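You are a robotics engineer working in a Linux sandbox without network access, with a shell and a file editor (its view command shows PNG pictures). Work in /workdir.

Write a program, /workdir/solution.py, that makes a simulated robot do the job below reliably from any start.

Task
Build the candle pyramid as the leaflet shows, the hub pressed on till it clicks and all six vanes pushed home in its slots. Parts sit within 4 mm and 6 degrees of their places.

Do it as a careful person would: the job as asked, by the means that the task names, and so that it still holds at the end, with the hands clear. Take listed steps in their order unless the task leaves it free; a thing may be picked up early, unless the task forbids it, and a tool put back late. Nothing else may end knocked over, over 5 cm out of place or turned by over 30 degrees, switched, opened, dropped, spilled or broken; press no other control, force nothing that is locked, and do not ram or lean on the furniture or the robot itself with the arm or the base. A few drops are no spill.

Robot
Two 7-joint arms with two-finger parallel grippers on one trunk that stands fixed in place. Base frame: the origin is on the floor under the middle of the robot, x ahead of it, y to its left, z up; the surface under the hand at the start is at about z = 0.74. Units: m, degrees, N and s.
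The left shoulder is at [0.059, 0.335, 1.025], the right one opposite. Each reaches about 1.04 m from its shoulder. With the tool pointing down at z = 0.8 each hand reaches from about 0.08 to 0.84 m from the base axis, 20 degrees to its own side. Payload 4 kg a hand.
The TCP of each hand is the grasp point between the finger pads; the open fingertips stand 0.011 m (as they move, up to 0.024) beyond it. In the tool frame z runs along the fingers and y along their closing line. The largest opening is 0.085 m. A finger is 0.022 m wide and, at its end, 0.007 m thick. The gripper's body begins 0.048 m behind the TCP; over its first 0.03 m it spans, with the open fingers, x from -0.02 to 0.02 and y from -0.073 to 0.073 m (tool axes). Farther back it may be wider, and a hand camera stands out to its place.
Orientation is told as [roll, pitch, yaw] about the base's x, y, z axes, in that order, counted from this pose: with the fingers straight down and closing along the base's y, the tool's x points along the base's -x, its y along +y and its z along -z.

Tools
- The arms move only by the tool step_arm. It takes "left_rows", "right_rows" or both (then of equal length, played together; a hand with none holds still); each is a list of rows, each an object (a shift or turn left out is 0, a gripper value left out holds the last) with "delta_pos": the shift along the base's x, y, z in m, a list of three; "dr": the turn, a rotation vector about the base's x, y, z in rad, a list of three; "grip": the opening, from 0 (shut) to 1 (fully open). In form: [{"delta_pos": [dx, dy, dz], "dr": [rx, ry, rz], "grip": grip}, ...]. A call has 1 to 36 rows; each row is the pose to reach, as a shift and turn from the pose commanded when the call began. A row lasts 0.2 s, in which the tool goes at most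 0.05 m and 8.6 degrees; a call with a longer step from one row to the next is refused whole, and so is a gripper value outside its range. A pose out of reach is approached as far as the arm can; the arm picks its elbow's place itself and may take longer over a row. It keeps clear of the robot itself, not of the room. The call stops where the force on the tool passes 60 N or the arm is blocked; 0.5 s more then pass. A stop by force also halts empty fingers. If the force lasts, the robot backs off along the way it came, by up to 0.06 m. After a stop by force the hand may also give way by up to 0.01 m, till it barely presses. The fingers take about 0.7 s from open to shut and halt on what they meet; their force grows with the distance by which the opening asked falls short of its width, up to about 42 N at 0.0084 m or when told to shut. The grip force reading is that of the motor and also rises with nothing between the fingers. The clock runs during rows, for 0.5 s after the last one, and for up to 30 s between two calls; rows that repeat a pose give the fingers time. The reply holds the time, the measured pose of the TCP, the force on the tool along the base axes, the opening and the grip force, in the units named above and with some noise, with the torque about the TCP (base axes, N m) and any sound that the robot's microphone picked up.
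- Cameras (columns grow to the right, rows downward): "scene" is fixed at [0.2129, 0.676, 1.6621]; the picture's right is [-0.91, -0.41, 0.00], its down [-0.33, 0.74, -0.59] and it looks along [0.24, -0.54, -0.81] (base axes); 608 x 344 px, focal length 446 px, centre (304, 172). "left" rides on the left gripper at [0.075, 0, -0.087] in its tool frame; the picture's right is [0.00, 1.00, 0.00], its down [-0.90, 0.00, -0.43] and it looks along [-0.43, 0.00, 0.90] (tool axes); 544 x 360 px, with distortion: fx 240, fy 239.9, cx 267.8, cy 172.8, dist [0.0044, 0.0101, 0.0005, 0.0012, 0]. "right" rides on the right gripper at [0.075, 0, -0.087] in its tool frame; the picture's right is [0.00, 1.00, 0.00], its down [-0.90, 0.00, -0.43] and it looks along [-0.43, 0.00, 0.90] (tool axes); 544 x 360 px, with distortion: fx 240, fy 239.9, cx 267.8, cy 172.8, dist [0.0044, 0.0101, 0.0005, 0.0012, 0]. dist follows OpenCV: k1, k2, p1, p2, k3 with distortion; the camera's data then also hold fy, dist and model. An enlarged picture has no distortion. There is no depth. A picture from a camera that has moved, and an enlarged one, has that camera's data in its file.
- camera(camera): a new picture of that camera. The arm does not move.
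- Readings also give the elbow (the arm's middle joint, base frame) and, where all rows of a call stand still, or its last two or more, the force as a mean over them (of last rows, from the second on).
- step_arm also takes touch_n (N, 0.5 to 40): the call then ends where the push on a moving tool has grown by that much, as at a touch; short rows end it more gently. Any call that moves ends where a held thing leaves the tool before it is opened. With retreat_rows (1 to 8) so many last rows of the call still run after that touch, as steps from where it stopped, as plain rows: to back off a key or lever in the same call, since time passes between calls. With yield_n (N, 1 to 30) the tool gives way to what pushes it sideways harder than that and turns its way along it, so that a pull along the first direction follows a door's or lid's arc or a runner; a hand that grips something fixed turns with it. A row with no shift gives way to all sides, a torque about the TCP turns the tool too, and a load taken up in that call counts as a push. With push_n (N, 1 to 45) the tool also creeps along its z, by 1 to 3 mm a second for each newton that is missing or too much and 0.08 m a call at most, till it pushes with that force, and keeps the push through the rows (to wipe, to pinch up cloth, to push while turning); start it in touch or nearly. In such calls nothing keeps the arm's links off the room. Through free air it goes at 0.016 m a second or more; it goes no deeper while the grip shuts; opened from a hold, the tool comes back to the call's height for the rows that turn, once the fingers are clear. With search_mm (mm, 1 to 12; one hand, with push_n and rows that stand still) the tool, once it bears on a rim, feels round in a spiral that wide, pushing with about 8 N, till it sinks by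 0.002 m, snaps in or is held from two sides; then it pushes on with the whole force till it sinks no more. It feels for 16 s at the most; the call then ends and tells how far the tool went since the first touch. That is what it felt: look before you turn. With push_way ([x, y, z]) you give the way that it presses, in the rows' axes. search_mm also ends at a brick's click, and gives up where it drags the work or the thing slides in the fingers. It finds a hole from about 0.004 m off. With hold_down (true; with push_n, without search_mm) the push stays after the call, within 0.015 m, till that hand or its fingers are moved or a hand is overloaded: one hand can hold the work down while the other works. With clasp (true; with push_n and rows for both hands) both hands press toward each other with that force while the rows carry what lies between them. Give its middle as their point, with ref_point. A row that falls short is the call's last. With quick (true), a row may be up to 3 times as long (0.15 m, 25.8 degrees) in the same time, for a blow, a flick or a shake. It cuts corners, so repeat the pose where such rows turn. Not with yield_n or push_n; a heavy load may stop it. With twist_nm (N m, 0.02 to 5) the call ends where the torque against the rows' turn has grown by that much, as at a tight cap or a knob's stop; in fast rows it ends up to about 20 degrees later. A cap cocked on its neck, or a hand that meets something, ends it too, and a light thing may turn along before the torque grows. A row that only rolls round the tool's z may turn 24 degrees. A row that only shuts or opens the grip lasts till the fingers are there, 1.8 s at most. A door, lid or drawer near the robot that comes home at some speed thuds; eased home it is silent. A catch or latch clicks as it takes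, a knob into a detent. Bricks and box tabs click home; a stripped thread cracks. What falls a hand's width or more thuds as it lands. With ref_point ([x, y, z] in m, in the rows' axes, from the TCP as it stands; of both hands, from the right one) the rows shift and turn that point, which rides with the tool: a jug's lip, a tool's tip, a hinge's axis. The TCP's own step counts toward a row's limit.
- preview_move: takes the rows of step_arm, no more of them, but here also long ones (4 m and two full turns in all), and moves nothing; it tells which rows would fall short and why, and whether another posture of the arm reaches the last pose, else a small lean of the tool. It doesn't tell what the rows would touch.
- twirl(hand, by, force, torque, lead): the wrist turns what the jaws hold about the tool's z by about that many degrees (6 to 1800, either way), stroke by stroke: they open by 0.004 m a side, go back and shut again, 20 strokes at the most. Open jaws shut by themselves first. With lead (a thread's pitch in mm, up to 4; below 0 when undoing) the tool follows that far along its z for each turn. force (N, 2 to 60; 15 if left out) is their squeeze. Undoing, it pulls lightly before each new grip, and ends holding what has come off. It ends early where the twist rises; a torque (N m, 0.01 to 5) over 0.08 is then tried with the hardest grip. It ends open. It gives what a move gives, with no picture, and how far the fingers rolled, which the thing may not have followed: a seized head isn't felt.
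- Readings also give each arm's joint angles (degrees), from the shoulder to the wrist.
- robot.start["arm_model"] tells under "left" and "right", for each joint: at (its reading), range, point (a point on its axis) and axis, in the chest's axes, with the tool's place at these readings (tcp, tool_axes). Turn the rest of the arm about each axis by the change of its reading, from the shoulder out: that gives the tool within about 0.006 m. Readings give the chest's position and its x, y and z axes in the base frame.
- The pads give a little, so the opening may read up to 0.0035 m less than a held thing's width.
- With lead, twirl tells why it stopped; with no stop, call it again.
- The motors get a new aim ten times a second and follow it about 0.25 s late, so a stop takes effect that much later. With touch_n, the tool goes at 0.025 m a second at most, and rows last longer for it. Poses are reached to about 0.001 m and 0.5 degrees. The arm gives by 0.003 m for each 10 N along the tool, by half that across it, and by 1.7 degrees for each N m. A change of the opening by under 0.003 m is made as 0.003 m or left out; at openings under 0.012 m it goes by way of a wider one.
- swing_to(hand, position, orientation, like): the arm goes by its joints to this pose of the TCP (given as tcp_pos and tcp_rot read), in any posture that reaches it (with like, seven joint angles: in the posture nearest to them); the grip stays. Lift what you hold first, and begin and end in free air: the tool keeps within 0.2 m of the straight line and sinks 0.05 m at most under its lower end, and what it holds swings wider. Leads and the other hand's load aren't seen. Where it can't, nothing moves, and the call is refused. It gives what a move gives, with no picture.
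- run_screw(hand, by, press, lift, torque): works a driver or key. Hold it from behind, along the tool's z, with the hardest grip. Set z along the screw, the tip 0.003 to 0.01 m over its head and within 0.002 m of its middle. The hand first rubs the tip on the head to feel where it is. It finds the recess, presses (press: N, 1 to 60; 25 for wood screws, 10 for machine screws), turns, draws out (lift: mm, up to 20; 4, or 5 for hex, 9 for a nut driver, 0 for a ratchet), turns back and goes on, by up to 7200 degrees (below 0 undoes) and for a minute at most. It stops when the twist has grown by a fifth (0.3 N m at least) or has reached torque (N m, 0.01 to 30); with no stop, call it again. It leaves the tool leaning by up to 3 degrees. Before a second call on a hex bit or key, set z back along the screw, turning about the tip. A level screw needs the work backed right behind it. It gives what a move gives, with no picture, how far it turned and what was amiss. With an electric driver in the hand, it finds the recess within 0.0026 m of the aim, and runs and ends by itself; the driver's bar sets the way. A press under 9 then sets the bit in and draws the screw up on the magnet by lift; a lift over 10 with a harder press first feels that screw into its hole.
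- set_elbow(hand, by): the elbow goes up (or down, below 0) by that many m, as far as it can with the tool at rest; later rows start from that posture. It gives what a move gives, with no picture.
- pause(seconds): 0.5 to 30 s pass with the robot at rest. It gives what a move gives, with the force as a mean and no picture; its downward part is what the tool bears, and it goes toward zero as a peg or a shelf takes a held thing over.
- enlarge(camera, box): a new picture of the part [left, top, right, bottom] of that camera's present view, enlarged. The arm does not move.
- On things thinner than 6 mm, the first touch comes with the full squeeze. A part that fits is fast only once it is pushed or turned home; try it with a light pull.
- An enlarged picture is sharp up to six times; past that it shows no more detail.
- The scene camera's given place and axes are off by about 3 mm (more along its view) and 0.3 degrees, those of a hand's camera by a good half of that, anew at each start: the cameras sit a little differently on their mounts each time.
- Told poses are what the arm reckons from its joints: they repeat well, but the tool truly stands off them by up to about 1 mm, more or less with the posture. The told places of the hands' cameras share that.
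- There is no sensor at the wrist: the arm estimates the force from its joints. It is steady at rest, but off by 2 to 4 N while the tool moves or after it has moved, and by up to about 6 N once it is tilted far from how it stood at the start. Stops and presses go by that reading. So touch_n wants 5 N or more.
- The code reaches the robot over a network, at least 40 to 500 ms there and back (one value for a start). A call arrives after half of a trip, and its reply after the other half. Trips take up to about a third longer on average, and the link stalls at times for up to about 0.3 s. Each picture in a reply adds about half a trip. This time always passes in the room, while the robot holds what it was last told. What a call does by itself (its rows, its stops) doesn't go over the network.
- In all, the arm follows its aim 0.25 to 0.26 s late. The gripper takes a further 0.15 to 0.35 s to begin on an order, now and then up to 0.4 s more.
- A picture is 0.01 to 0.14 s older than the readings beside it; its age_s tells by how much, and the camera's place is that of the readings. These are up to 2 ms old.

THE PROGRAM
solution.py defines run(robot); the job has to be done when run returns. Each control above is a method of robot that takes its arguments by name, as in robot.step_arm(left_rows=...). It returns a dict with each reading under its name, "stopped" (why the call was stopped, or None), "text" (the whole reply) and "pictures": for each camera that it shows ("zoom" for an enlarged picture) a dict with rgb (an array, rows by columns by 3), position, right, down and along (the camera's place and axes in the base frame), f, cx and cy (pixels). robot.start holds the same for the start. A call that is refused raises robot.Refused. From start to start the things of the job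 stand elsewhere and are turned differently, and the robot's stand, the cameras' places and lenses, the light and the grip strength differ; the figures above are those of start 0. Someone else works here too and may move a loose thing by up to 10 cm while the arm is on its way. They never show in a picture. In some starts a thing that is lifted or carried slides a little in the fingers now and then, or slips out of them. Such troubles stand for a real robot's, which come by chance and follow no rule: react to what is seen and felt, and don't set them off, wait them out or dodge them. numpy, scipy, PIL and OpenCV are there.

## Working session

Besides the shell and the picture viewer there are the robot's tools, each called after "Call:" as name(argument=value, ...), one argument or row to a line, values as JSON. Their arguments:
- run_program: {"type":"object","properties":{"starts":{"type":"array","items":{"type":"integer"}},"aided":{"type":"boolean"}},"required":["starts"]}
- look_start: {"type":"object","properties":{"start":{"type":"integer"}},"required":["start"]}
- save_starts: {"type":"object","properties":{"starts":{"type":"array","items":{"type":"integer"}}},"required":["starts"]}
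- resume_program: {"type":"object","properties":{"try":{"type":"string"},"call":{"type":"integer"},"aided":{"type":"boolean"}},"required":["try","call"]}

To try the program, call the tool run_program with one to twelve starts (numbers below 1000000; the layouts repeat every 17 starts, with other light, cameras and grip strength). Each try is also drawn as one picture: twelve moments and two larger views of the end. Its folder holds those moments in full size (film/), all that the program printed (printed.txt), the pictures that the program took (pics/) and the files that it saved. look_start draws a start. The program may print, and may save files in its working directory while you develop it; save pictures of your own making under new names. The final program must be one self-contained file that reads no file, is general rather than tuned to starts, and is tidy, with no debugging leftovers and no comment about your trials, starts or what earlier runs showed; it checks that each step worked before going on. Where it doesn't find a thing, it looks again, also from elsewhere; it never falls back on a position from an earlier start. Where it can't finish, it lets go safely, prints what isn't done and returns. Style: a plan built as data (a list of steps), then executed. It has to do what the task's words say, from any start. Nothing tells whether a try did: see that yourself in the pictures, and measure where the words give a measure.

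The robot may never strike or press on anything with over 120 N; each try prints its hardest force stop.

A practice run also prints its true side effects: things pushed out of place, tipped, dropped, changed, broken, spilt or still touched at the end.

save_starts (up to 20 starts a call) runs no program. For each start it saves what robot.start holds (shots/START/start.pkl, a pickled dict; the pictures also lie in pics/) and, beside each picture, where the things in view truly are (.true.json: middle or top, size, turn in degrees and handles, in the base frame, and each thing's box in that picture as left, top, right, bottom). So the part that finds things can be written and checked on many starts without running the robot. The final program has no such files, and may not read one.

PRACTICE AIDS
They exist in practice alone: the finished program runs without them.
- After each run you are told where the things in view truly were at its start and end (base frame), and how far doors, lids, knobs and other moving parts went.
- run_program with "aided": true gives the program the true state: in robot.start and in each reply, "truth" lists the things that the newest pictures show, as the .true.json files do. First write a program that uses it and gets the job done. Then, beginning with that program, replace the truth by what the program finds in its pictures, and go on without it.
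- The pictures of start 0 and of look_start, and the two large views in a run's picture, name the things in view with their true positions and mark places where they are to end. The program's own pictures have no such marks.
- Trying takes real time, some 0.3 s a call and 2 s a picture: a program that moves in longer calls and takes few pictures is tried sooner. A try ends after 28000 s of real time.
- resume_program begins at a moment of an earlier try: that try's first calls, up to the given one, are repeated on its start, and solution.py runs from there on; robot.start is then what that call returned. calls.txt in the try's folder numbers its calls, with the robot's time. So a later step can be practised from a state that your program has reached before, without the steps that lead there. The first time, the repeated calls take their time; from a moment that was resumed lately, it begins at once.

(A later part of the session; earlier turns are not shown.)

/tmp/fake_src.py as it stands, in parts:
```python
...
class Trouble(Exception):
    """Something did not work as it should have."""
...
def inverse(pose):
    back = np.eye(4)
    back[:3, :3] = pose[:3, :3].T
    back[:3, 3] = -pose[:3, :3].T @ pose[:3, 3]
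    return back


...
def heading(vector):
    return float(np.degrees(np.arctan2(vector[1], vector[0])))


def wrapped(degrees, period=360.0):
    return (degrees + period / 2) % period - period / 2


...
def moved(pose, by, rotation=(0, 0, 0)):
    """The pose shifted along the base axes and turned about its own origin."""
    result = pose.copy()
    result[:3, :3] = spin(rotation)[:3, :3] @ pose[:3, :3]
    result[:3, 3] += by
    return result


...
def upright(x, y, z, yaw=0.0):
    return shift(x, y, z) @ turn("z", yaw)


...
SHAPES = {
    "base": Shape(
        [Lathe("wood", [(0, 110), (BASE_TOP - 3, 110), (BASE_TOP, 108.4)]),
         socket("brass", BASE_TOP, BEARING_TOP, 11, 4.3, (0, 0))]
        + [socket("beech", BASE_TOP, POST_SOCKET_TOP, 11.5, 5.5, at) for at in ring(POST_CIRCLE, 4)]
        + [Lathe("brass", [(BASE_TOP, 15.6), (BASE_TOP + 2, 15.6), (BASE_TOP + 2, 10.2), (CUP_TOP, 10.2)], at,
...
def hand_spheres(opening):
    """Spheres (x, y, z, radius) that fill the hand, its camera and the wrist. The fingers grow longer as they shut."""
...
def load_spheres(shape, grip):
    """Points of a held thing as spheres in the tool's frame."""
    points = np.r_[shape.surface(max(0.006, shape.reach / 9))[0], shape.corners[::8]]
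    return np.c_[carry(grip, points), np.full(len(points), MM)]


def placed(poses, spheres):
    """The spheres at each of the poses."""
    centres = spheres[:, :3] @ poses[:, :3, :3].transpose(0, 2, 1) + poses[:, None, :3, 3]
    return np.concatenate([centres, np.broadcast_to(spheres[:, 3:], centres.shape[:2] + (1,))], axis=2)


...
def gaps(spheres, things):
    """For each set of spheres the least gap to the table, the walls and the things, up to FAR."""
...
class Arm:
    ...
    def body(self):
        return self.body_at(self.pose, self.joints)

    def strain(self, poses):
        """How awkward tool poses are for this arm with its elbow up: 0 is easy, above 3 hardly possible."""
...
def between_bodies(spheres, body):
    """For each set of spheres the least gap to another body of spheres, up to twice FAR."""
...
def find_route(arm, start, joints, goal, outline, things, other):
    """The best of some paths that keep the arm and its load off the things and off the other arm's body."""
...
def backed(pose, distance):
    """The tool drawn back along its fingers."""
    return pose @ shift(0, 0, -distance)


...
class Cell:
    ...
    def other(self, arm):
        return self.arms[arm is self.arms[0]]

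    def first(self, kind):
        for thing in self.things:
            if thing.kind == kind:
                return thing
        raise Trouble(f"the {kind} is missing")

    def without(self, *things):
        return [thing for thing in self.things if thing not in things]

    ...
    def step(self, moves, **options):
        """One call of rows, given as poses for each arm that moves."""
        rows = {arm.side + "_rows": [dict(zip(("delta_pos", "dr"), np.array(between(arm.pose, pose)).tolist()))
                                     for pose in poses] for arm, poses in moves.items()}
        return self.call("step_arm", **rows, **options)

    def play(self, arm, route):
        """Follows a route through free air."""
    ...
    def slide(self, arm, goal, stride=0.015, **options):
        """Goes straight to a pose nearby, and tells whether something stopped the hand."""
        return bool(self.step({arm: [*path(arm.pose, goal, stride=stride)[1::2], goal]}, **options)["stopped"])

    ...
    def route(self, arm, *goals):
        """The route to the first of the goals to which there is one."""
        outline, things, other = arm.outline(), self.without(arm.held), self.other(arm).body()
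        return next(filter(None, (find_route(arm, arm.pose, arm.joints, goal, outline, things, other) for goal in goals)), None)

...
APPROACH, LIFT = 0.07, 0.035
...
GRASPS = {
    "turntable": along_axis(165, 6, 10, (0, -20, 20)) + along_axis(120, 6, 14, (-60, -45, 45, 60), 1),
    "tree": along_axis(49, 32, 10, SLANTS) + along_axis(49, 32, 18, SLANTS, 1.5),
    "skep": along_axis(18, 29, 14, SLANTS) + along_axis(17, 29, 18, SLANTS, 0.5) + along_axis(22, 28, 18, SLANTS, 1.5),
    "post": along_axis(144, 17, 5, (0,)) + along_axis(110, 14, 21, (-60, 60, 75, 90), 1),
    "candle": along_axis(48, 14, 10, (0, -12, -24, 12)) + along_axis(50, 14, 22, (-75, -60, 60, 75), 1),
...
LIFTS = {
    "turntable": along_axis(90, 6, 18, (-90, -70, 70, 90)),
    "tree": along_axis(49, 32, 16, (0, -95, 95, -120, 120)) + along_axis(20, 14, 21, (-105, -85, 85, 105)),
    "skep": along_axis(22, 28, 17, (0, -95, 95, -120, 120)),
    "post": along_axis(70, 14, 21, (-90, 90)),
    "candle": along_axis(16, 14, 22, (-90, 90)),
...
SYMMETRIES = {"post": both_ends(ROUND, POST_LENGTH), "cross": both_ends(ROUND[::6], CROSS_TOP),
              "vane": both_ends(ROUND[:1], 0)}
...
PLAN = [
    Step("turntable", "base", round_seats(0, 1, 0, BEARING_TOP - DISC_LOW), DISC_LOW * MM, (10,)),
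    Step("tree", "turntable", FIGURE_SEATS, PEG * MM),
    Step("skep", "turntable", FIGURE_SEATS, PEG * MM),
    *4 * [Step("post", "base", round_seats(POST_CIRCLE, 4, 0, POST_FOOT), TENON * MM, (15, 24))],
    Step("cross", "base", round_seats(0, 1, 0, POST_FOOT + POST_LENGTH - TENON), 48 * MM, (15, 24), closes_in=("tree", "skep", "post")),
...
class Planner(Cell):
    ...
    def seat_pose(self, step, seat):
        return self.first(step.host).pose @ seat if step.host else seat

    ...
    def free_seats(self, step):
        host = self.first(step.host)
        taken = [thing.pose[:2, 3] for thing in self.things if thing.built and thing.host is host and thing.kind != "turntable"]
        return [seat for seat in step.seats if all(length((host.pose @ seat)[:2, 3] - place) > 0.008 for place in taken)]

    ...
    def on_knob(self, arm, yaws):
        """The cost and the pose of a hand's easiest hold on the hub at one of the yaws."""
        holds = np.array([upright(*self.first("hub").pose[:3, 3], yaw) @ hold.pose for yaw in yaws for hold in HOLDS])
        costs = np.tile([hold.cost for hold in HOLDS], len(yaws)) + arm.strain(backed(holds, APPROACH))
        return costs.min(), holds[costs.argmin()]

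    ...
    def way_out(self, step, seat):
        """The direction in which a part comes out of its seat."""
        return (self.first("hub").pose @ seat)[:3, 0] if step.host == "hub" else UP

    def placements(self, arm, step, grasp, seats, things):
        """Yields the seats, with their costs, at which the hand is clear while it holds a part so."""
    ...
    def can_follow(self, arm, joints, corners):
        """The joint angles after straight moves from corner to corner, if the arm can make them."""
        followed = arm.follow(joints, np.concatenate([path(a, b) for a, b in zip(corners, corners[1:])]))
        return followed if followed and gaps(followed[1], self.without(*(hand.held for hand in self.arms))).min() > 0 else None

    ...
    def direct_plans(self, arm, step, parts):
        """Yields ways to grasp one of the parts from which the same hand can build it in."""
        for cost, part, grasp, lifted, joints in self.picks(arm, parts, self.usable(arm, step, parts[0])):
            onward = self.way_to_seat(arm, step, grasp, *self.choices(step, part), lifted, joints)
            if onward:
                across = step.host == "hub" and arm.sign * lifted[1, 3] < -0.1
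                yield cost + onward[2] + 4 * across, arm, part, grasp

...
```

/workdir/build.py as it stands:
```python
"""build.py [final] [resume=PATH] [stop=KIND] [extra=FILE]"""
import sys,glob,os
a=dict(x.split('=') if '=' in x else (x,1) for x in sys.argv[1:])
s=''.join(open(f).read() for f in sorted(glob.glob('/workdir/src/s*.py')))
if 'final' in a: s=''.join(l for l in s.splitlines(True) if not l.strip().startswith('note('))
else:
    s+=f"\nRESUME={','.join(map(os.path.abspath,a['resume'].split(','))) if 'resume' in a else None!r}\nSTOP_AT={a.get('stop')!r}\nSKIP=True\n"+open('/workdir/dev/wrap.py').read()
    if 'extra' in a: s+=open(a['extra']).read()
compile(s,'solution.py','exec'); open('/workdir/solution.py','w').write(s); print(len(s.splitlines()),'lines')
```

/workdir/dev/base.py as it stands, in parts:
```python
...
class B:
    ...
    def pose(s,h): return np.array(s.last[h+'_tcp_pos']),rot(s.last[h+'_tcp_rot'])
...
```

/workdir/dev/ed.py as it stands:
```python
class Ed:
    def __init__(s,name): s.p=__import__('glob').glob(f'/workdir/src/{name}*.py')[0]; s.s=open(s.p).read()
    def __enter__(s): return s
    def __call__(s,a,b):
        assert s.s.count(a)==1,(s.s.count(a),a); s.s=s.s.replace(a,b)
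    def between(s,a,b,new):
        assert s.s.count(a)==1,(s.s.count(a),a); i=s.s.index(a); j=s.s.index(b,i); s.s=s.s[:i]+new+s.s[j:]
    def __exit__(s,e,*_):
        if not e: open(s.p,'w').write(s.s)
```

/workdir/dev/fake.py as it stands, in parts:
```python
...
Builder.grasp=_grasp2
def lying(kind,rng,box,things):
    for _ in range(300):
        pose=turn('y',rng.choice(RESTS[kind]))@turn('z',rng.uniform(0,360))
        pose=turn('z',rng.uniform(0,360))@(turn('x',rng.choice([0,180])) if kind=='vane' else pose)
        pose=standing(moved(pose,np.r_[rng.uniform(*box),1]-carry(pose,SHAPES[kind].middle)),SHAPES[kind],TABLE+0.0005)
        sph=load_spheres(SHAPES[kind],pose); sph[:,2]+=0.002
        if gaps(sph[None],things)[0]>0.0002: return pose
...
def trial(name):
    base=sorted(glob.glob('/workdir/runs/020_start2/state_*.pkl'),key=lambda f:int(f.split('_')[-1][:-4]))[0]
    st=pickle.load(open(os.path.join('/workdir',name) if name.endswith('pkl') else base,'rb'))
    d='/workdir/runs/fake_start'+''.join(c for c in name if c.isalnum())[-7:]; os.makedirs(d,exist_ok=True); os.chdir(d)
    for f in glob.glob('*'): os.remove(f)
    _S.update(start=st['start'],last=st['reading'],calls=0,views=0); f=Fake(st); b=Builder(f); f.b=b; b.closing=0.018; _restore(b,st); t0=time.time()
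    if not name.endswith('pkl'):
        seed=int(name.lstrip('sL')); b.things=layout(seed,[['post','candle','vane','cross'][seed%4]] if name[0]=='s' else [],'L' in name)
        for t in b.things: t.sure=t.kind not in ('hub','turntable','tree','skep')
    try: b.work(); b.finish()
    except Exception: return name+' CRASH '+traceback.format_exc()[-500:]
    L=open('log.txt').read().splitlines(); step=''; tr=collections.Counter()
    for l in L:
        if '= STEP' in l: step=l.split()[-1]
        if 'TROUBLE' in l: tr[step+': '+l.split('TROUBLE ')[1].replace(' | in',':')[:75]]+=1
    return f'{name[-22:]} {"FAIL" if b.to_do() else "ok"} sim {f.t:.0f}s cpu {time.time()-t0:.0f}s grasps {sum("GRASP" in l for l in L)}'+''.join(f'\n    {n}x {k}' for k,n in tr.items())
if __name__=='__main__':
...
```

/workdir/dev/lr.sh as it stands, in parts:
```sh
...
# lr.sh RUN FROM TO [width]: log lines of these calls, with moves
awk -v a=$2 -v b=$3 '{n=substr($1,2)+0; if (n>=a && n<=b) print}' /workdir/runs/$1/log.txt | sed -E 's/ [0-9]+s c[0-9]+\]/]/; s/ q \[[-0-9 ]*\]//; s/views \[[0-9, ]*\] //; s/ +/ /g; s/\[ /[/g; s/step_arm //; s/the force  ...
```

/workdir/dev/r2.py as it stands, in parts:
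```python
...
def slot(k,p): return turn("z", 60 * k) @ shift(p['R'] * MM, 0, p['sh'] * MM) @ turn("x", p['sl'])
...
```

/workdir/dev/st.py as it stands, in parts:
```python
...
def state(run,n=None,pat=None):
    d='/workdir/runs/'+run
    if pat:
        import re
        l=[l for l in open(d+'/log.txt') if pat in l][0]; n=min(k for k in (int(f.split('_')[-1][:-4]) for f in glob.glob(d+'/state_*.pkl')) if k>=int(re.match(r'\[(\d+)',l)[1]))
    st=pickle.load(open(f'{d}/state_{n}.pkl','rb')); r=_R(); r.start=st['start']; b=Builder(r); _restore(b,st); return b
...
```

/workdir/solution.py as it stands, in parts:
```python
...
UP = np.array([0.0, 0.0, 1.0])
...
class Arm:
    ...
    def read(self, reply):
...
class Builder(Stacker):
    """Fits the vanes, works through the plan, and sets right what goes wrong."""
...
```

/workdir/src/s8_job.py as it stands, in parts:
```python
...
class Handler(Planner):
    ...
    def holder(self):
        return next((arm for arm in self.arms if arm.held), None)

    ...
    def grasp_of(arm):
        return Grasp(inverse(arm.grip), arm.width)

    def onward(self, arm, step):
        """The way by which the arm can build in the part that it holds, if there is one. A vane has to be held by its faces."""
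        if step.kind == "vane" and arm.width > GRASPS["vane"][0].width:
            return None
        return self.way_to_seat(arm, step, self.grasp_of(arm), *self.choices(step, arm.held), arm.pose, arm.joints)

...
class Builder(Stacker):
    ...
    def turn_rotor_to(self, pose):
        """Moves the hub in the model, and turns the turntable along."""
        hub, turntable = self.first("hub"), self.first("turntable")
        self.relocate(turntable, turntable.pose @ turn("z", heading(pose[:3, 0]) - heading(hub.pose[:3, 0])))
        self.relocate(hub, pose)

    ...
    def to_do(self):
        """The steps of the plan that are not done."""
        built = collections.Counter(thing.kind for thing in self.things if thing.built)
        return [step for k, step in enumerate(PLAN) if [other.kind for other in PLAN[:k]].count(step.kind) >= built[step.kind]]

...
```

```bash
cd /workdir; for s in 114 132 118; do echo == $s; cat runs/048_start$s/printed.txt; grep -E "TROUBLE|GRASP.*vane|place " runs/048_start$s/log.txt | sed -E 's/tilt.*lean/lean/' | cut -c1-135; done
```

```text
== 114
[341 787s c134] GRASP right vane [ 475.35 -161.32  762.58] lean 18 vs axis 90 cost 1.0 room 18
[410 904s c148] GRASP right vane [ 432.88 -278.88  762.56] lean 20 vs axis 90 cost 1.0 room 18
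[422 937s c154] GRASP left vane [ 507.54 -164.72 1121.1 ] lean 97 vs axis 90 cost 0.8 room 18
[554 1143s c161] GRASP right vane [ 431.15 -145.35  762.58] lean 18 vs axis 90 cost 1.0 room 18
[666 1311s c170] GRASP right vane [ 386.94 -129.38  762.58] lean 18 vs axis 90 cost 1.1 room 18
[744 1437s c181] GRASP right vane [ 388.68 -262.92  762.56] lean 20 vs axis 90 cost 1.0 room 18
[756 1468s c185] GRASP left vane [ 507.18 -165.06 1121.89] lean 97 vs axis 90 cost 0.8 room 18
[839 1628s c203] GRASP right vane [ 344.47 -246.95  762.56] lean 20 vs axis 90 cost 1.0 room 18
[851 1661s c209] GRASP left vane [ 509.04 -165.45 1119.42] lean 98 vs axis 90 cost 0.8 room 18
== 132
[346 746s c101] GRASP right vane [ 384.56 -373.79  762.54] lean 18 vs axis 90 cost 1.0 room 18
[454 887s c107] GRASP right vane [ 431.09 -257.77  762.53] lean 20 vs axis 90 cost 1.0 room 18
[467 922s c111] GRASP left vane [487.   153.4  935.26] lean 88 vs axis 90 cost 0.5 room 18
[491 969s c116] TROUBLE there is no free way for the vane | in go_to_seat < bring < slot_in < carry_out < work < run < run 
[569 1103s c137] GRASP right vane [ 340.94 -356.29  762.54] lean 18 vs axis 90 cost 1.0 room 18
[672 1248s c147] GRASP right vane [ 387.47 -240.27  762.53] lean 18 vs axis 90 cost 1.0 room 18
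[756 1380s c171] GRASP left vane [ 297.32 -338.79  762.54] lean 35 vs axis 90 cost 1.0 room 18
[768 1407s c177] GRASP right vane [ 572.69 -263.09  997.88] lean 22 vs axis 90 cost 0.5 room 18
[769 1411s c178] TROUBLE the right hand finds no free way | in travel < grasp < _logged_grasp < hand_over < carry_out < wor
[811 1496s c206] TROUBLE the vane is not at its slot | in standing_out < find_slot < slot_in < carry_out < work < run 
[845 1578s c234] TROUBLE the vane keeps sliding in the fingers | in bring < slot_in < carry_out < work < run < run < <module> < 
[889 1668s c258] TROUBLE step_arm was refused: row 1 steps farther than a row can; nothing moved | in call < step < press < find_slot <
[896 1686s c262] place vane 2 [669.87 555.17 741.72] tilt 9.8@147 yaw -32.6
[911 1741s c267] GRASP left vane [624.58 549.78 749.56] lean 26 vs axis 90 cost 1.0 room 18
[925 1775s c277] GRASP right vane [ 553.11  137.62 1122.82] lean 81 vs axis 90 cost 0.5 room 18
[1031 1946s c295] GRASP right vane [ 343.85 -222.78  762.53] lean 4 vs axis 90 cost 3.0 room 18
== 118
[126 315s c72] TROUBLE something is in the way of the fingers at the skep | in grasp < _logged_grasp < pick_up < <genexpr> < fetch < ca
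[148 393s c103] TROUBLE something is in the way of the fingers at the skep | in grasp < _logged_grasp < pick_up < <genexpr> < fetch < c
[172 484s c141] TROUBLE something is in the way of the fingers at the skep | in grasp < _logged_grasp < pick_up < <genexpr> < fetch < c
[196 566s c171] TROUBLE something is in the way of the fingers at the skep | in grasp < _logged_grasp < pick_up < <genexpr> < fetch < c
[451 1112s c250] GRASP right vane [ 447.95 -261.3   762.57] lean 18 vs axis 90 cost 1.0 room 18
[529 1221s c258] GRASP right vane [ 402.11 -250.92  762.57] lean 20 vs axis 90 cost 1.0 room 18
[541 1250s c263] GRASP left vane [ 508.01 -165.03 1121.39] lean 97 vs axis 90 cost 0.9 room 18
[677 1433s c271] GRASP right vane [ 475.54 -139.38  762.58] lean 18 vs axis 90 cost 1.0 room 18
[762 1556s c278] GRASP right vane [ 429.69 -129.01  762.59] lean 18 vs axis 90 cost 1.0 room 18
[847 1681s c291] GRASP right vane [ 356.27 -240.55  762.58] lean 20 vs axis 90 cost 1.0 room 18
[859 1711s c297] GRASP left vane [ 512.93 -159.51 1025.1 ] lean 83 vs axis 90 cost 0.9 room 18
[872 1743s c298] TROUBLE the left hand did not get through: stopped in row 10 (left hand): the held thing left the tool; the commanded 
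[892 1781s c299] TROUBLE the vane is not in the fingers | in check_hold < go_to_seat < bring < slot_in < carry_out < work
[926 1849s c304] GRASP right vane [ 383.85 -118.63  762.59] lean 18 vs axis 90 cost 1.0 room 18
[1018 1968s c315] TROUBLE no grasp of the vane is free | in fetch < carry_out < work < run < run < <module> < _run_code 
[1028 1996s c318] GRASP left vane [302.27 499.59 740.55] lean 24 vs axis 25 cost 8.2 room 18
[1038 2015s c322] TROUBLE the vane is not seen in the fingers | in find_in_hand < hand_over < carry_out < work < run < run < <m
[1054 2054s c325] TROUBLE the vane has to be grasped anew | in drag < fetch < carry_out < work < run < run < <module> < _ru
[1062 2070s c331] GRASP left vane [300.15 568.56 740.57] lean 12 vs axis 12 cost 3.0 room 18
[1077 2108s c333] GRASP right vane [ 381.58 -192.91  925.01] lean 28 vs axis 90 cost 0.7 room 18
```

```bash
cd /workdir; awk -F'[][ ]' '$2>=108 && $2<=226' runs/048_start118/log.txt | grep -E "skep|touch_n" | sed -E 's/ q \[[^]]*\]//; s/step_arm //; s/views \[[^]]*\]//' | cut -c1-200 | head -50; echo; awk -F'[][ ]' '$2>=756 && $2<=812' runs/048_start132/log.txt | grep -E "vane| 1 0" | sed -E 's/ q \[[^]]*\]//; s/step_arm //' | cut -c1-190 | head -30
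```

```text
[116 272s c47] score skep 2.42
[116 272s c47] search skep 16 [645.44 407.   740.12] tilt 3.5@-15 yaw 43.0
[116 272s c55] identify skep q 0.43 n 634  moved [-0.65  0.02 -1.22] [-1.34 -2.72  0.12] -> [645.83 406.51 738.87] tilt 0.7@35 yaw 43.0
[120 290s c56] score skep 3.91
[120 290s c56] search skep 16 [645.46 407.   741.26] tilt 6.1@-15 yaw -35.9
[120 290s c68] identify skep q 0.35 n 1262  moved [-0.38  1.28 -1.28] [ 0.59 -6.13 35.89] -> [647.27 407.77 739.86] tilt 0.3@-67 yaw 0.1
[120 290s c72] GRASP left skep [647.27 407.77 739.86] tilt 0.3@-67 yaw 0.1 lean 20 vs axis 20 cost 2.0 room 18
[123 309s c72] fit skep q 0.78 n 616  moved [-0.67  0.19  0.74] [-0.14 -0.01  0.  ] -> [646.6 407.9 740.6] tilt 0.2@-53 yaw 0.1
[125 313s c72] . left 4  {'touch_n': 10} [0.6396, 0.4108, 0.7791] [0.2, -20.1, -15.0] F [-0.5, -0.1, 1.7] w 0.0477 stopped in row 4 (left hand): the force on the tool changed by as much as was asked; 
[126 315s c72] TROUBLE something is in the way of the fingers at the skep | in grasp < _logged_grasp < pick_up < <genexpr> < fetch < carry_
[126 315s c72] RECOVER skep
[129 324s c72] ===== STEP skep
[138 345s c74] score skep 1.98
[138 345s c74] search skep 16 [648.19 408.71 740.41] tilt 5.1@-165 yaw 90.1
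[138 345s c83] identify skep q 0.41 n 625  moved [ 0.2  -0.12  0.4 ] [-1.09  4.81 -0.04] -> [646.54 408.17 740.72] tilt 0.3@-119 yaw 90.0
[142 361s c83] score skep 4.05
[142 361s c83] search skep 16 [644.03 403.33 741.45] tilt 15.6@41 yaw -11.3
[142 361s c98] identify skep q 0.34 n 968  moved [-1.05 -0.01 -0.96] [ 11.38 -10.9   10.3 ] -> [647.46 407.25 739.68] tilt 0.2@-95 yaw 0.2
[142 361s c103] GRASP left skep [647.46 407.25 739.68] tilt 0.2@-95 yaw 0.2 lean 20 vs axis 20 cost 1.8 room 18
[145 387s c103] fit skep q 0.77 n 620  moved [-0.68  0.54  1.08] [-0.03  0.14  0.  ] -> [646.73 407.77 740.76] tilt 0.2@-56 yaw 0.2
[147 392s c103] . left 4  {'touch_n': 10} [0.64, 0.411, 0.7791] [-0.1, -19.7, -14.7] F [-1.9, 1.2, -0.1] w 0.0477 stopped in row 4 (left hand): the force on the tool changed by as much as was asked; t
[148 393s c103] TROUBLE something is in the way of the fingers at the skep | in grasp < _logged_grasp < pick_up < <genexpr> < fetch < carry_
[148 393s c103] RECOVER skep
[151 403s c103] ===== STEP skep
[160 424s c105] score skep 2.50
[160 424s c105] search skep 16 [647.81 406.79 740.1 ] tilt 2.6@115 yaw 26.0
[160 424s c113] identify skep q 0.39 n 603  moved [ 0.12 -0.    1.68] [  2.4    0.43 -26.02] -> [647.53 407.62 741.75] tilt 0.2@110 yaw 0.0
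[166 446s c114] score skep 3.96
[166 446s c114] search skep 16 [647.81 404.48 740.45] tilt 13.0@104 yaw 30.4
[166 446s c130] identify skep q 0.38 n 1226  moved [ 0.81 -1.53  1.27] [ 13.01  -0.61 -30.62] -> [647.5  407.68 741.15] tilt 0.3@129 yaw -0.0
[166 446s c141] GRASP left skep [647.5  407.68 741.15] tilt 0.3@129 yaw -0.0 lean 20 vs axis 20 cost 1.8 room 18
[169 478s c141] fit skep q 0.78 n 618  moved [-1.   0.1 -0.1] [0.36 0.09 0.  ] -> [646.47 407.91 741.05] tilt 0.2@-134 yaw -0.0
[171 482s c141] . left 4  {'touch_n': 10} [0.6404, 0.4096, 0.7791] [-0.1, -20.0, -15.0] F [-1.2, 0.6, -0.5] w 0.0477 stopped in row 4 (left hand): the force on the tool changed by as much as was asked
[172 484s c141] TROUBLE something is in the way of the fingers at the skep | in grasp < _logged_grasp < pick_up < <genexpr> < fetch < carry_
[172 484s c141] RECOVER skep
[176 495s c141] ===== STEP skep
[185 516s c143] score skep 1.70
[185 516s c143] search skep 16 [646.34 403.93 740.29] tilt 8.4@62 yaw -8.1
[185 516s c152] identify skep q 0.40 n 613  moved [-0.71  1.23  0.51] [ 7.53 -3.74  7.82] -> [647.26 407.94 740.57] tilt 0.4@153 yaw -0.1
[190 536s c152] score skep 4.01
[190 536s c152] search skep 16 [645.84 407.32 740.14] tilt 4.2@-29 yaw 4.2
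[190 536s c167] identify skep q 0.38 n 1228  moved [ 0.01  0.67 -0.17] [-2.26 -3.79  0.  ] -> [647.3  407.12 739.92] tilt 0.3@112 yaw 4.1
[190 536s c171] GRASP left skep [647.3  407.12 739.92] tilt 0.3@112 yaw 4.1 lean 20 vs axis 20 cost 2.1 room 18
[193 560s c171] fit skep q 0.78 n 616  moved [-0.81  0.61  0.77] [0.35 0.19 0.  ] -> [646.41 407.87 740.69] tilt 0.1@-46 yaw 4.1
[195 564s c171] . left 4  {'touch_n': 10} [0.6396, 0.4096, 0.779] [0.2, -20.0, -10.6] F [1.4, 0.3, 0.5] w 0.0477 stopped in row 4 (left hand): the force on the tool changed by as much as was asked; th
[196 566s c171] TROUBLE something is in the way of the fingers at the skep | in grasp < _logged_grasp < pick_up < <genexpr> < fetch < carry_
[196 566s c171] RECOVER skep
[199 576s c171] ===== STEP skep
[207 593s c174] score skep 2.50
[207 593s c174] search skep 16 [642.91 404.59 742.03] tilt 14.8@22 yaw 71.4

[756 1380s c171] GRASP left vane [ 297.32 -338.79  762.54] tilt 90.0@158 yaw -111.9 lean 35 vs axis 90 cost 1.0 room 18
[757 1382s c171] . left 1 0.24705882352941172  [0.4153, -0.0489, 1.0631] [0.0, -1.0, -13.2] F [-0.4, 0.7, 0.5] w 0.0216 
[760 1388s c171] fit vane q 0.65 n 119 views [760] moved [-2.55  0.38 -0.54] [-0.53 -0.42  0.29] -> [ 294.58 -338.4   761.68] tilt 90.6@158 yaw -111.7
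[763 1394s c171] . left 1 0.0  [0.2792, -0.3769, 0.7918] [-0.9, 35.3, 67.9] F [-2.8, 0.6, 3.1] w 0.0028 
[765 1396s c174] find_in_hand[1] vane q 0.50 n 80 views [765] moved [-0.08  1.93 -1.7 ] [-0.31  0.5   0.05] -> [ 294.78 -337.42  794.69] tilt 90.4@158 yaw -111.6
[768 1407s c177] find_in_hand[82] vane q 0.71 n 103 views [768] moved [ -2.59 -21.96  16.64] [-33.27   9.1    8.43] -> [ 572.69 -263.09  997.88] tilt 75.1@163 yaw 51.7
[768 1407s c177] GRASP right vane [ 572.69 -263.09  997.88] tilt 75.1@163 yaw 51.7 lean 22 vs axis 90 cost 0.5 room 18
[769 1411s c177] . right 1 0.24705882352941172  [0.4539, -0.4726, 1.1766] [0.0, -0.1, -119.9] F [2.5, 0.3, 1.2] w 0.0208 
[769 1411s c178] RECOVER vane
[770 1412s c178] . left 1 0.0  [0.6008, -0.1932, 1.0204] [143.4, 63.7, -139.1] F [-7.1, 2.7, 5.2] w 0.0028 
[771 1413s c178] . right 1 0.3623529411764706  [0.4539, -0.4726, 1.1766] [0.0, -0.1, -119.9] F [2.5, 0.4, 1.1] w 0.0308 
[773 1421s c178] ===== STEP vane
[774 1422s c178] . right 1 0.4235294117647059  [0.4539, -0.4725, 1.1767] [0.0, -0.1, -120.0] F [2.5, -0.2, 0.8] w 0.036 
[776 1427s c180] gauge_rotor[60] vane q 0.78 n 23 views [776] moved [-95.98  91.58  -0.41] [ -0.17   0.2  179.79] -> [409.35 -40.37 959.83] tilt 45.1@46 yaw 136.2
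[780 1436s c180] . right 1 0.17647058823529413  [0.4186, -0.0489, 0.9963] [-0.3, -0.2, 46.3] F [-0.3, 0.5, 0.1] w 0.018 
[782 1440s c180] . right 1 0.3294117647058824  [0.4191, -0.0487, 0.9964] [-0.1, -0.3, 106.3] F [1.9, 0.7, -0.5] w 0.028 
[784 1443s c180] . right 1 0.0  [0.4188, -0.0491, 0.9959] [-0.5, 0.0, 106.3] F [1.7, -0.6, -0.4] w 0.018 
[789 1449s c183] find_in_hand[53] vane q 0.35 n 273 views [788, 789] moved [16.39  0.95 -6.61] [  7.02 -17.52  18.39] -> [495.01 -46.27 935.84] tilt 46.9@-74 yaw 34.8
[795 1458s c188] find_in_hand[53] vane q 0.38 n 303 views [794, 795] moved [17.43  6.64  1.07] [  5.66 -18.38  19.45] -> [480.5  -47.66 942.95] tilt 45.1@-73 yaw 36.6
[801 1471s c197] find_in_hand[86] vane q 0.36 n 406 views [800, 801] moved [1.38 2.76 1.92] [-0.05  1.04 -0.99] -> [452.73 -34.59 962.69] tilt 45.4@-73 yaw 15.2
[807 1484s c206] find_in_hand[86] vane q 0.36 n 256 views [806, 807] moved [-34.88 -21.29  -9.92] [ -7.56  22.46 -24.35] -> [420.2  -37.01 970.92] tilt 44.4@-73 yaw -9.3
[811 1496s c206] fit vane q 0.14 n 297 views [810, 811] moved [-1.99  0.25 -1.07] [-0.2   1.01  1.16] -> [430.47 -44.12 959.43] tilt 45.2@-70 yaw 18.4
[811 1496s c206] fit vane q 0.13 n 355 views [810, 811] moved [-1.11  1.17 -1.71] [-0.53  2.03  1.63] -> [437.26 -41.82 959.75] tilt 45.2@-69 yaw 18.9
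[811 1496s c206] fit vane q 0.15 n 422 views [810, 811] moved [ 0.4   1.33 -2.23] [-0.01  2.92  1.61] -> [444.52 -39.88 959.81] tilt 46.0@-68 yaw 18.9
[811 1496s c206] fit vane q 0.17 n 422 views [810, 811] moved [-0.27  0.14 -1.8 ] [0.19 2.05 0.35] -> [449.17 -38.18 959.38] tilt 45.9@-70 yaw 17.6
[811 1496s c206] TROUBLE the vane is not at its slot | in standing_out < find_slot < slot_in < carry_out < work < run 
```

```bash
cd /workdir/dev; python3 - <<'EOF'
from ed import Ed
with Ed('s8') as r:
    r('''        """The way by which the arm can build in the part that it holds, if there is one. A vane has to be held by its faces."""
        if step.kind == "vane" and arm.width > GRASPS["vane"][0].width:
''','''        """The way by which the arm can build in the part that it holds, if any. A vane has to be held by the faces of its wide end."""
        if step.kind == "vane" and (arm.width > GRASPS["vane"][0].width or inverse(arm.grip)[0, 3] < 0.065):
''')
    r('''            part.sure = False
            self.slide(arm, backed(tool, APPROACH))
''','''            part.sure = False
            self.blocked.append(tool)
            self.slide(arm, backed(tool, APPROACH))
''')
with Ed('s7') as r:
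    r('''        costs += self.rng.uniform(0, min(self.failures, 2), len(costs))
''','''        costs += self.rng.uniform(0, min(self.failures, 2), len(costs))
        for tool in self.blocked:
            costs += 3 * (np.linalg.norm((tools - tool) * [1, 1, 1, 15], axis=(1, 2)) < 0.5)
''')
with Ed('s6') as r:
    r('''        self.things, self.decoys, self.room, self.heard = [], [], None, ""
''','''        self.things, self.decoys, self.blocked, self.room, self.heard = [], [], [], None, ""
''')
EOF
cat > c105.py <<'EOF'
from rt import *
import ov
run='048_start105'
L=[l for l in open('/workdir/runs/'+run+'/log.txt') if l.startswith(('[435 ','[434 ','[433 ','[432 ','[431 ','[430 ','[425 ','[426 ','[424 '))]
print(''.join(l[:170].rstrip()+'\n' for l in L[:10]))
b=state(run,442); arm=b.holder(); step=PLAN[-1]; h=b.other(arm)
way=b.onward(arm,step); station=heading(b.way_out(step,way[0])); print(arm.side,'station',station,'cost',way[2],np.degrees(way[1].joints).round())
hold=b.on_knob(h,[station+90])[1]; r=b.route(h,backed(hold,.06)); f=b.can_follow(h,r.joints,[backed(hold,.06),hold]); h.pose,h.joints,h.opening=hold,f[0],.018
hub=b.first('hub'); p0=hub.pose
for off in (-4,-2,0,2,4):
    b.turn_rotor_to(upright(*p0[:3,3],station+off)); slot=min(b.free_seats(step),key=lambda s:abs(wrapped(station-heading(b.way_out(step,s)))))
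    g=b.grasp_of(arm); things=b.without(arm.held); out=np.r_[hand_spheres(g.width),load_spheres(SHAPES['vane'],arm.grip)]
    for seat,c in b.placements(arm,step,g,[slot@o for o in SYMMETRIES['vane']],things):
        tool=b.seat_pose(step,seat)@g.pose; hover=moved(tool,b.way_out(step,seat)*.038); rr=find_route(arm,arm.pose,arm.joints,hover,out,things,h.body())
        print(off,round(c,1),explain(arm,arm.pose,arm.joints,hover,out,things,h.body()),'hands %.1f'%(1e3*between_bodies(placed(tool[None],hand_spheres(g.width)),h.body())[0]),rr and bool(b.can_follow(arm,rr.joints,[hover,tool,backed(tool,APPROACH)])))
EOF
python3 c105.py
```

```text
[424 920s c103] . step_arm left 21   [0.498, 0.232, 1.1269] [20.5, 1.8, -166.7] F [-0.6, 0.3, 0.7] w 0.0031 q [  6  12   9  81 -22  82  -8]
[425 924s c103] . step_arm left 13   [0.4533, 0.4722, 1.1759] [0.1, -0.3, 120.0] F [-1.5, 0.4, 0.6] w 0.0031 q [-12  15  11  65  -3 100  82]
[426 925s c103] . step_arm right 1 0.4235294117647059  [0.4536, -0.4709, 1.1762] [0.0, -0.1, -119.9] F [1.5, 1.1, -1.1] w 0.0365 q [-22  15  -3  65   1 100  79]
[430 933s c104] . step_arm right 4  {'touch_n': 8} [0.4956, 0.0062, 0.9966] [0.0, -0.2, -122.7] F [0.9, 1.9, -0.4] w 0.0365 q [ 30  36 -15  66   9  79  14]
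[431 934s c104] . step_arm right 1   [0.4957, 0.0063, 0.9969] [0.0, -0.1, -122.7] F [1.0, 1.9, -0.3] w 0.0365 q [ 30  36 -15  66   9  79  14]
[432 936s c104] . step_arm right 1 0.0  [0.4957, 0.0063, 0.9969] [-0.1, -0.1, -122.7] F [1.1, 1.8, -0.4] w 0.0175 q [ 30  36 -15  66   9  79  14]
[433 937s c104] . step_arm right 4   [0.4964, 0.0069, 0.997] [0.1, 0.3, -122.7] F [-1.1, 1.2, 10.9] w 0.0175 q [ 30  36 -15  66   9  79  14]
[434 938s c104] . step_arm right 4   [0.4962, 0.0074, 0.9969] [0.3, 0.4, -122.8] F [-1.0, 0.1, 15.5] w 0.0175 q [ 30  36 -15  66   9  78  14]
[435 938s c104] fit hub q 0.87 n 363 views [435] moved [0.58 1.61 0.19] [-0.36  0.12 -0.09] -> [496.41   7.14 948.63] tilt 0.5@61 yaw 27.7
[435 938s c104] TROUBLE there is no free way for the vane | in go_to_seat < bring < slot_in < carry_out < work < run < run

left station 147.69921618763627 cost 1.0281692013760493 [ -53.  -41. -105.  129.   41.   20.  -52.]
-4 0.7 ({'q4@end': 1, 'gap@mid': 21, 'gap@end': 17, 'q7@start': 1, 'q6@start': 15}, 'ends', array([0.04  , 0.0007])) hands 50.5 None
-2 0.6 ({'q4@end': 1, 'gap@mid': 21, 'gap@end': 17, 'q7@start': 1, 'q6@start': 15}, 'ends', array([ 0.04  , -0.0009])) hands 50.3 None
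0 0.6 ({'q4@end': 1, 'gap@mid': 21, 'gap@end': 16, 'q7@start': 1, 'q6@start': 15}, 'ends', array([ 0.04  , -0.0021])) hands 50.2 None
2 0.6 ({'q4@end': 1, 'gap@mid': 19, 'gap@end': 15, 'q7@start': 1, 'q4@mid': 1, 'q6@start': 14}, 'ends', array([ 0.04  , -0.0029])) hands 50.2 None
4 0.6 ('OK', array([ 44.,  33., -50., 125.,  78.,  88., -96.]), np.float64(0.37)) hands 50.3 True
```

```bash
cd /workdir/dev; python3 - <<'EOF'
from ed import Ed
with Ed('s8') as r:
    r('self.blocked.append(tool)','arm.blocked.append(tool)')
    r('''        if not way:
            raise Trouble(f"there is no free way for the {step.kind}")
        self.play(arm, way[1])
''','''        if not way:
            if step.host == "hub" and self.failures:
                arm.blocked.extend(self.seat_pose(step, np.array(seats)) @ inverse(arm.grip))
            raise Trouble(f"there is no free way for the {step.kind}")
        self.play(arm, way[1])
''')
with Ed('s7') as r:
    r('''        for tool in self.blocked:
            costs += 3 * (np.linalg.norm((tools - tool) * [1, 1, 1, 15], axis=(1, 2)) < 0.5)
''','')
    r('''    """Yields the indices and costs of tool poses at which the hand is clear, as well as on its ways out."""
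    costs = costs + arm.strain(tools)
''','''    """Yields the indices and costs of tool poses at which the hand is clear, as well as on its ways out.

    Those cost more that are much like one to which the hand has failed to get.
    """
    costs = costs + arm.strain(tools)
    for tool in arm.blocked:
        costs += 3 * (np.linalg.norm((tools - tool) * [1, 1, 1, 15], axis=(1, 2)) < 0.45)
''')
with Ed('s6') as r:
    r('''        self.things, self.decoys, self.blocked, self.room, self.heard = [], [], [], None, ""
''','''        self.things, self.decoys, self.room, self.heard = [], [], None, ""
''')
with Ed('s5') as r:
    r('''        self.held, self.grip, self.width, self.setbacks, self.camera_error = None, np.eye(4), 0.0, 0, np.eye(4)
''','''        self.held, self.grip, self.width, self.camera_error = None, np.eye(4), 0.0, np.eye(4)
        self.setbacks, self.blocked = 0, []
''')
EOF
cat > c118.py <<'EOF'
from st import *
import st; st._keep=lambda *a:None
b=state('048_start118',129); step=b.to_do()[0]; part=b.first('skep'); arm=b.arms[0]; b.failures=1
for _ in range(4):
    c,a,p,g=min(itertools.islice(b.direct_plans(arm,step,[part]),2),key=lambda x:x[0]); t=part.pose@g.pose
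    print('cost %.1f'%c,t[:3,3]*1e3,'yaw %.0f'%heading(t[:3,1]),'gaps',{th.kind:round(1e3*gaps(placed(t[None],hand_spheres(g.width+g.room)),[th])[0],1) for th in b.things if th.kind in('post tray','turntable','skep')}); arm.blocked.append(t)
print([inverse(inverse(g.pose))[0,3].round(3) for g in GRASPS['vane']+LIFTS['vane']])
EOF
python3 c118.py; grep -E "GRASP.*skep" ../runs/048_start118/log.txt | tail -1 | cut -c1-150; awk -F'[][ ]' '$2>=210 && $2<=222' ../runs/048_start118/log.txt | grep touch_n | cut -c1-140; python3 ov.py 048_start118 123 120
```

```text
cost 7.4 [640.72 409.4  774.53] yaw 75 gaps {'post tray': np.float64(1.2), 'turntable': np.float64(9.7), 'skep': np.float64(8.7)}
cost 6.9 [642.04 406.58 771.76] yaw 105 gaps {'post tray': np.float64(5.3), 'turntable': np.float64(6.9), 'skep': np.float64(6.9)}
cost 7.2 [652.02 404.74 779.5 ] yaw -120 gaps {'post tray': np.float64(3.4), 'turntable': np.float64(14.6), 'skep': np.float64(8.5)}
cost 7.6 [651.02 412.17 779.52] yaw -45 gaps {'post tray': np.float64(2.8), 'turntable': np.float64(14.6), 'skep': np.float64(8.5)}
[np.float64(0.087), np.float64(0.09), np.float64(0.084), np.float64(0.087), np.float64(0.091), np.float64(0.047), np.float64(0.046), np.float64(0.045)]
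[211 610s c202] GRASP left skep [647.42 407.91 739.59] tilt 0.7@-79 yaw -5.8 lean 20 vs axis 20 cost 3.0 room 18
[216 639s c202] . step_arm left 4  {'touch_n': 10} [0.6525, 0.4108, 0.7793] [0.1, -19.7, -140.6] F [-0.4, 0.8, -0.1] w 0.0464 q [ -5  70  26
```

View /workdir/pics/m.png

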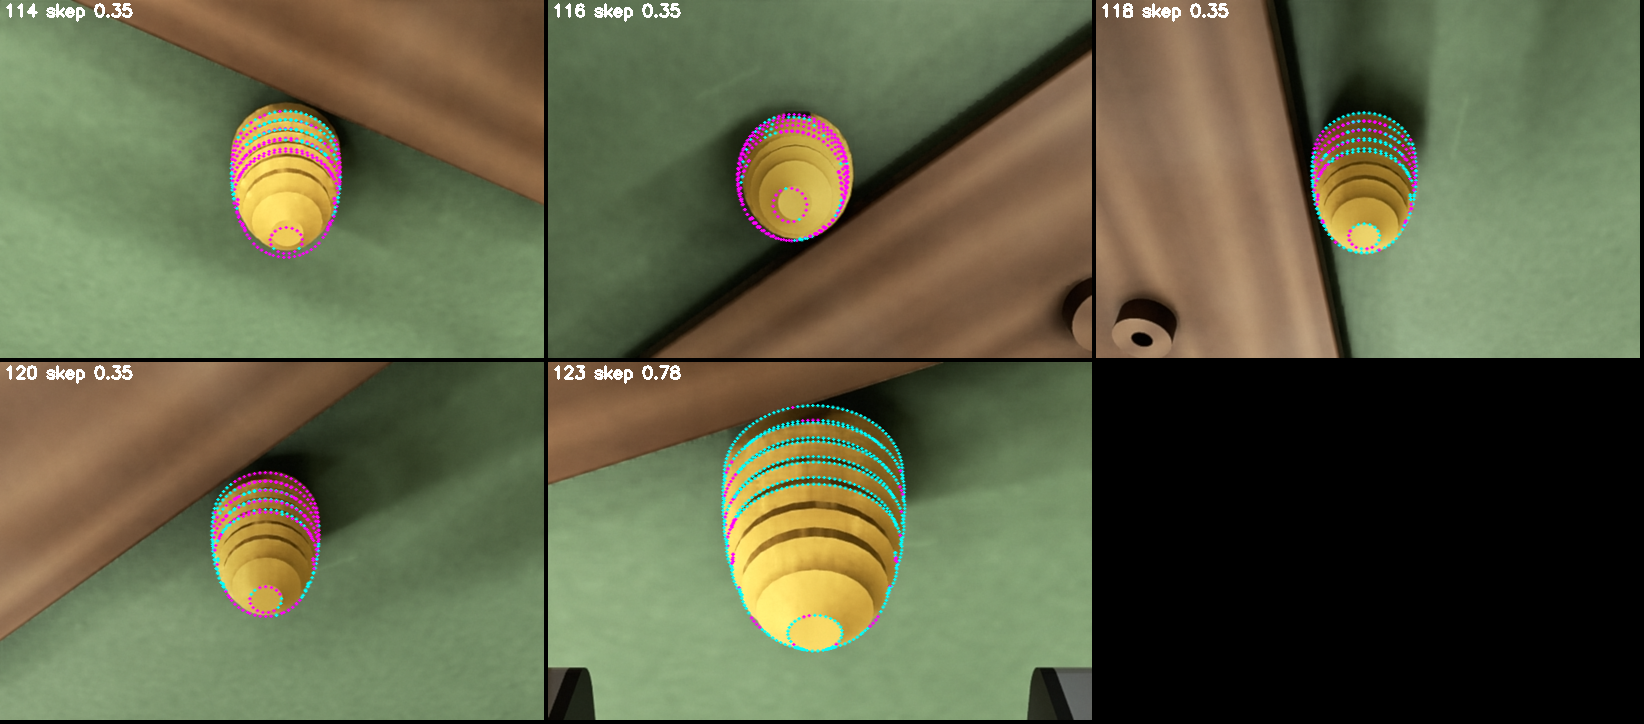

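```bash
cd /workdir; cd dev; timeout 560 python3 fake.py L3 L13 L16 L12 s0 s11 runs/048_start105/state_442.pkl runs/034_start54/state_847.pkl 201 207; cd ..; python3 build.py final; grep -nE "note\(|pickle|open\(|truth|runs/" solution.py; awk 'length>140' solution.py | wc -l; python3 - <<'EOF'
import ast,re,collections
s=open('/workdir/solution.py').read(); t=ast.parse(s); words=collections.Counter(re.findall(r'\w+',s))
names=[n.name for n in ast.walk(t) if isinstance(n,(ast.FunctionDef,ast.ClassDef))]+[x.id for n in t.body if isinstance(n,ast.Assign) for x in ast.walk(n.targets[0]) if isinstance(x,ast.Name)]
print('unused:',[n for n in names if words[n]<2])
EOF
```

```text
L3 ok sim 1001s cpu 65s grasps 20
    6x vane: something is between the fingers: shut_empty < push_home < slot_in < carry_
    18x vane: something is between the fingers: shut_empty < push_again < work < trial < 
L13 ok sim 970s cpu 111s grasps 20
    6x vane: something is between the fingers: shut_empty < push_home < slot_in < carry_
    18x vane: something is between the fingers: shut_empty < push_again < work < trial < 
L16 ok sim 990s cpu 50s grasps 20
    6x vane: something is between the fingers: shut_empty < push_home < slot_in < carry_
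    18x vane: something is between the fingers: shut_empty < push_again < work < trial < 
L12 ok sim 985s cpu 54s grasps 19
    6x vane: something is between the fingers: shut_empty < push_home < slot_in < carry_
    18x vane: something is between the fingers: shut_empty < push_again < work < trial < 
s0 ok sim 970s cpu 72s grasps 20
    6x vane: something is between the fingers: shut_empty < push_home < slot_in < carry_
    18x vane: something is between the fingers: shut_empty < push_again < work < trial < 
s11 ok sim 1009s cpu 82s grasps 21
    6x vane: something is between the fingers: shut_empty < push_home < slot_in < carry_
    18x vane: something is between the fingers: shut_empty < push_again < work < trial < 
start105/state_442.pkl ok sim 544s cpu 16s grasps 5
    2x vane: there is no free way for the vane: go_to_seat < bring < slot_in < carry_out
    6x vane: something is between the fingers: shut_empty < push_home < slot_in < carry_
    18x vane: something is between the fingers: shut_empty < push_again < work < trial < 
_start54/state_847.pkl ok sim 129s cpu 7s grasps 1
    1x vane: something is between the fingers: shut_empty < push_home < slot_in < carry_
    3x vane: something is between the fingers: shut_empty < push_again < work < trial < 
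Given up: something is between the fingers.
201 ok sim 1217s cpu 147s grasps 21
    6x skep: something is between the fingers: shut_empty < drag < fetch < carry_out < w
    1x skep: the skep has to be grasped anew: clear_round < fetch < carry_out < work < t
    1x candle: the candle has to be grasped anew: hand_over < carry_out < work < trial < w
    6x vane: something is between the fingers: shut_empty < push_home < slot_in < carry_
    18x vane: something is between the fingers: shut_empty < push_again < work < trial < 
207 FAIL sim 329s cpu 43s grasps 5
    9x skep: something is between the fingers: shut_empty < drag < fetch < carry_out < w
    3x skep: the skep has to be grasped anew: clear_round < fetch < carry_out < work < t
2541 lines
1
unused: []
```

```bash
cd /workdir/dev; python3 - <<'EOF'
s=open('fake.py').read()
s=s.replace("def lying(kind","_se=Builder.shut_empty\ndef _shut2(self,arm):\n    self.closing=0.0; _se(self,arm); self.closing=0.018\nBuilder.shut_empty=_shut2\ndef lying(kind",1)
s=s.replace('"FAIL" if b.to_do() else','"FAIL" if b.to_do() or any(t.built and not t.sure for t in b.things) else')
open('fake.py','w').write(s)
EOF
timeout 570 python3 fake.py L3 L13 L16 s0 runs/048_start105/state_442.pkl runs/034_start54/state_847.pkl 201 207; cd ..; awk 'length>140' solution.py
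```

```text
L3 ok sim 1810s cpu 64s grasps 20
L13 ok sim 1802s cpu 116s grasps 20
L16 ok sim 1837s cpu 49s grasps 20
s0 ok sim 1834s cpu 80s grasps 20
    2x vane: there is no free way for the vane: go_to_seat < bring < slot_in < carry_out
start105/state_442.pkl ok sim 1316s cpu 21s grasps 5
    2x vane: there is no free way for the vane: go_to_seat < bring < slot_in < carry_out
    5x vane: (fake) cannot follow left in press < push_home < slot_in < carry_out < _log
_start54/state_847.pkl ok sim 262s cpu 6s grasps 1
201 ok sim 1938s cpu 124s grasps 20
    1x skep: the skep has to be grasped anew: drag < fetch < carry_out < work < trial < 
    1x skep: the skep has to be grasped anew: hand_over < carry_out < work < trial < wor
207 ok sim 1910s cpu 60s grasps 20
    1x skep: the skep has to be grasped anew: drag < fetch < carry_out < work < trial < 
    1x skep: the skep has to be grasped anew: hand_over < carry_out < work < trial < wor
            while worst and not any(next((later.shift_plans, later.direct_plans)[worst - 1](arm, step, [laid]), None) for arm in later.arms):
```

```bash
cd /workdir/dev; python3 - <<'EOF'
from ed import Ed
with Ed('s7') as r:
    r('''        for yaw in (-10, 10):
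            laid.pose = moved(pose, [0.01, 0, 0], np.radians(yaw) * UP)
            while worst and not any(next((later.shift_plans, later.direct_plans)[worst - 1](arm, step, [laid]), None) for arm in later.arms):
''','''        planners = {1: later.shift_plans, 2: later.direct_plans}
        for yaw in (-10, 10):
            laid.pose = moved(pose, [0.01, 0, 0], np.radians(yaw) * UP)
            while worst and not any(next(planners[worst](arm, step, [laid]), None) for arm in later.arms):
''')
EOF
timeout 300 python3 fake.py 3 207; cd ..; python3 build.py final; cp solution.py dev/solution_049.py; rm -rf /tmp/src_049; cp -r src /tmp/src_049
```

```text
3 ok sim 1861s cpu 102s grasps 20
    1x skep: the skep has to be grasped anew: hand_over < carry_out < work < trial < wor
207 ok sim 1910s cpu 73s grasps 20
    1x skep: the skep has to be grasped anew: drag < fetch < carry_out < work < trial < 
    1x skep: the skep has to be grasped anew: hand_over < carry_out < work < trial < wor
2542 lines
```

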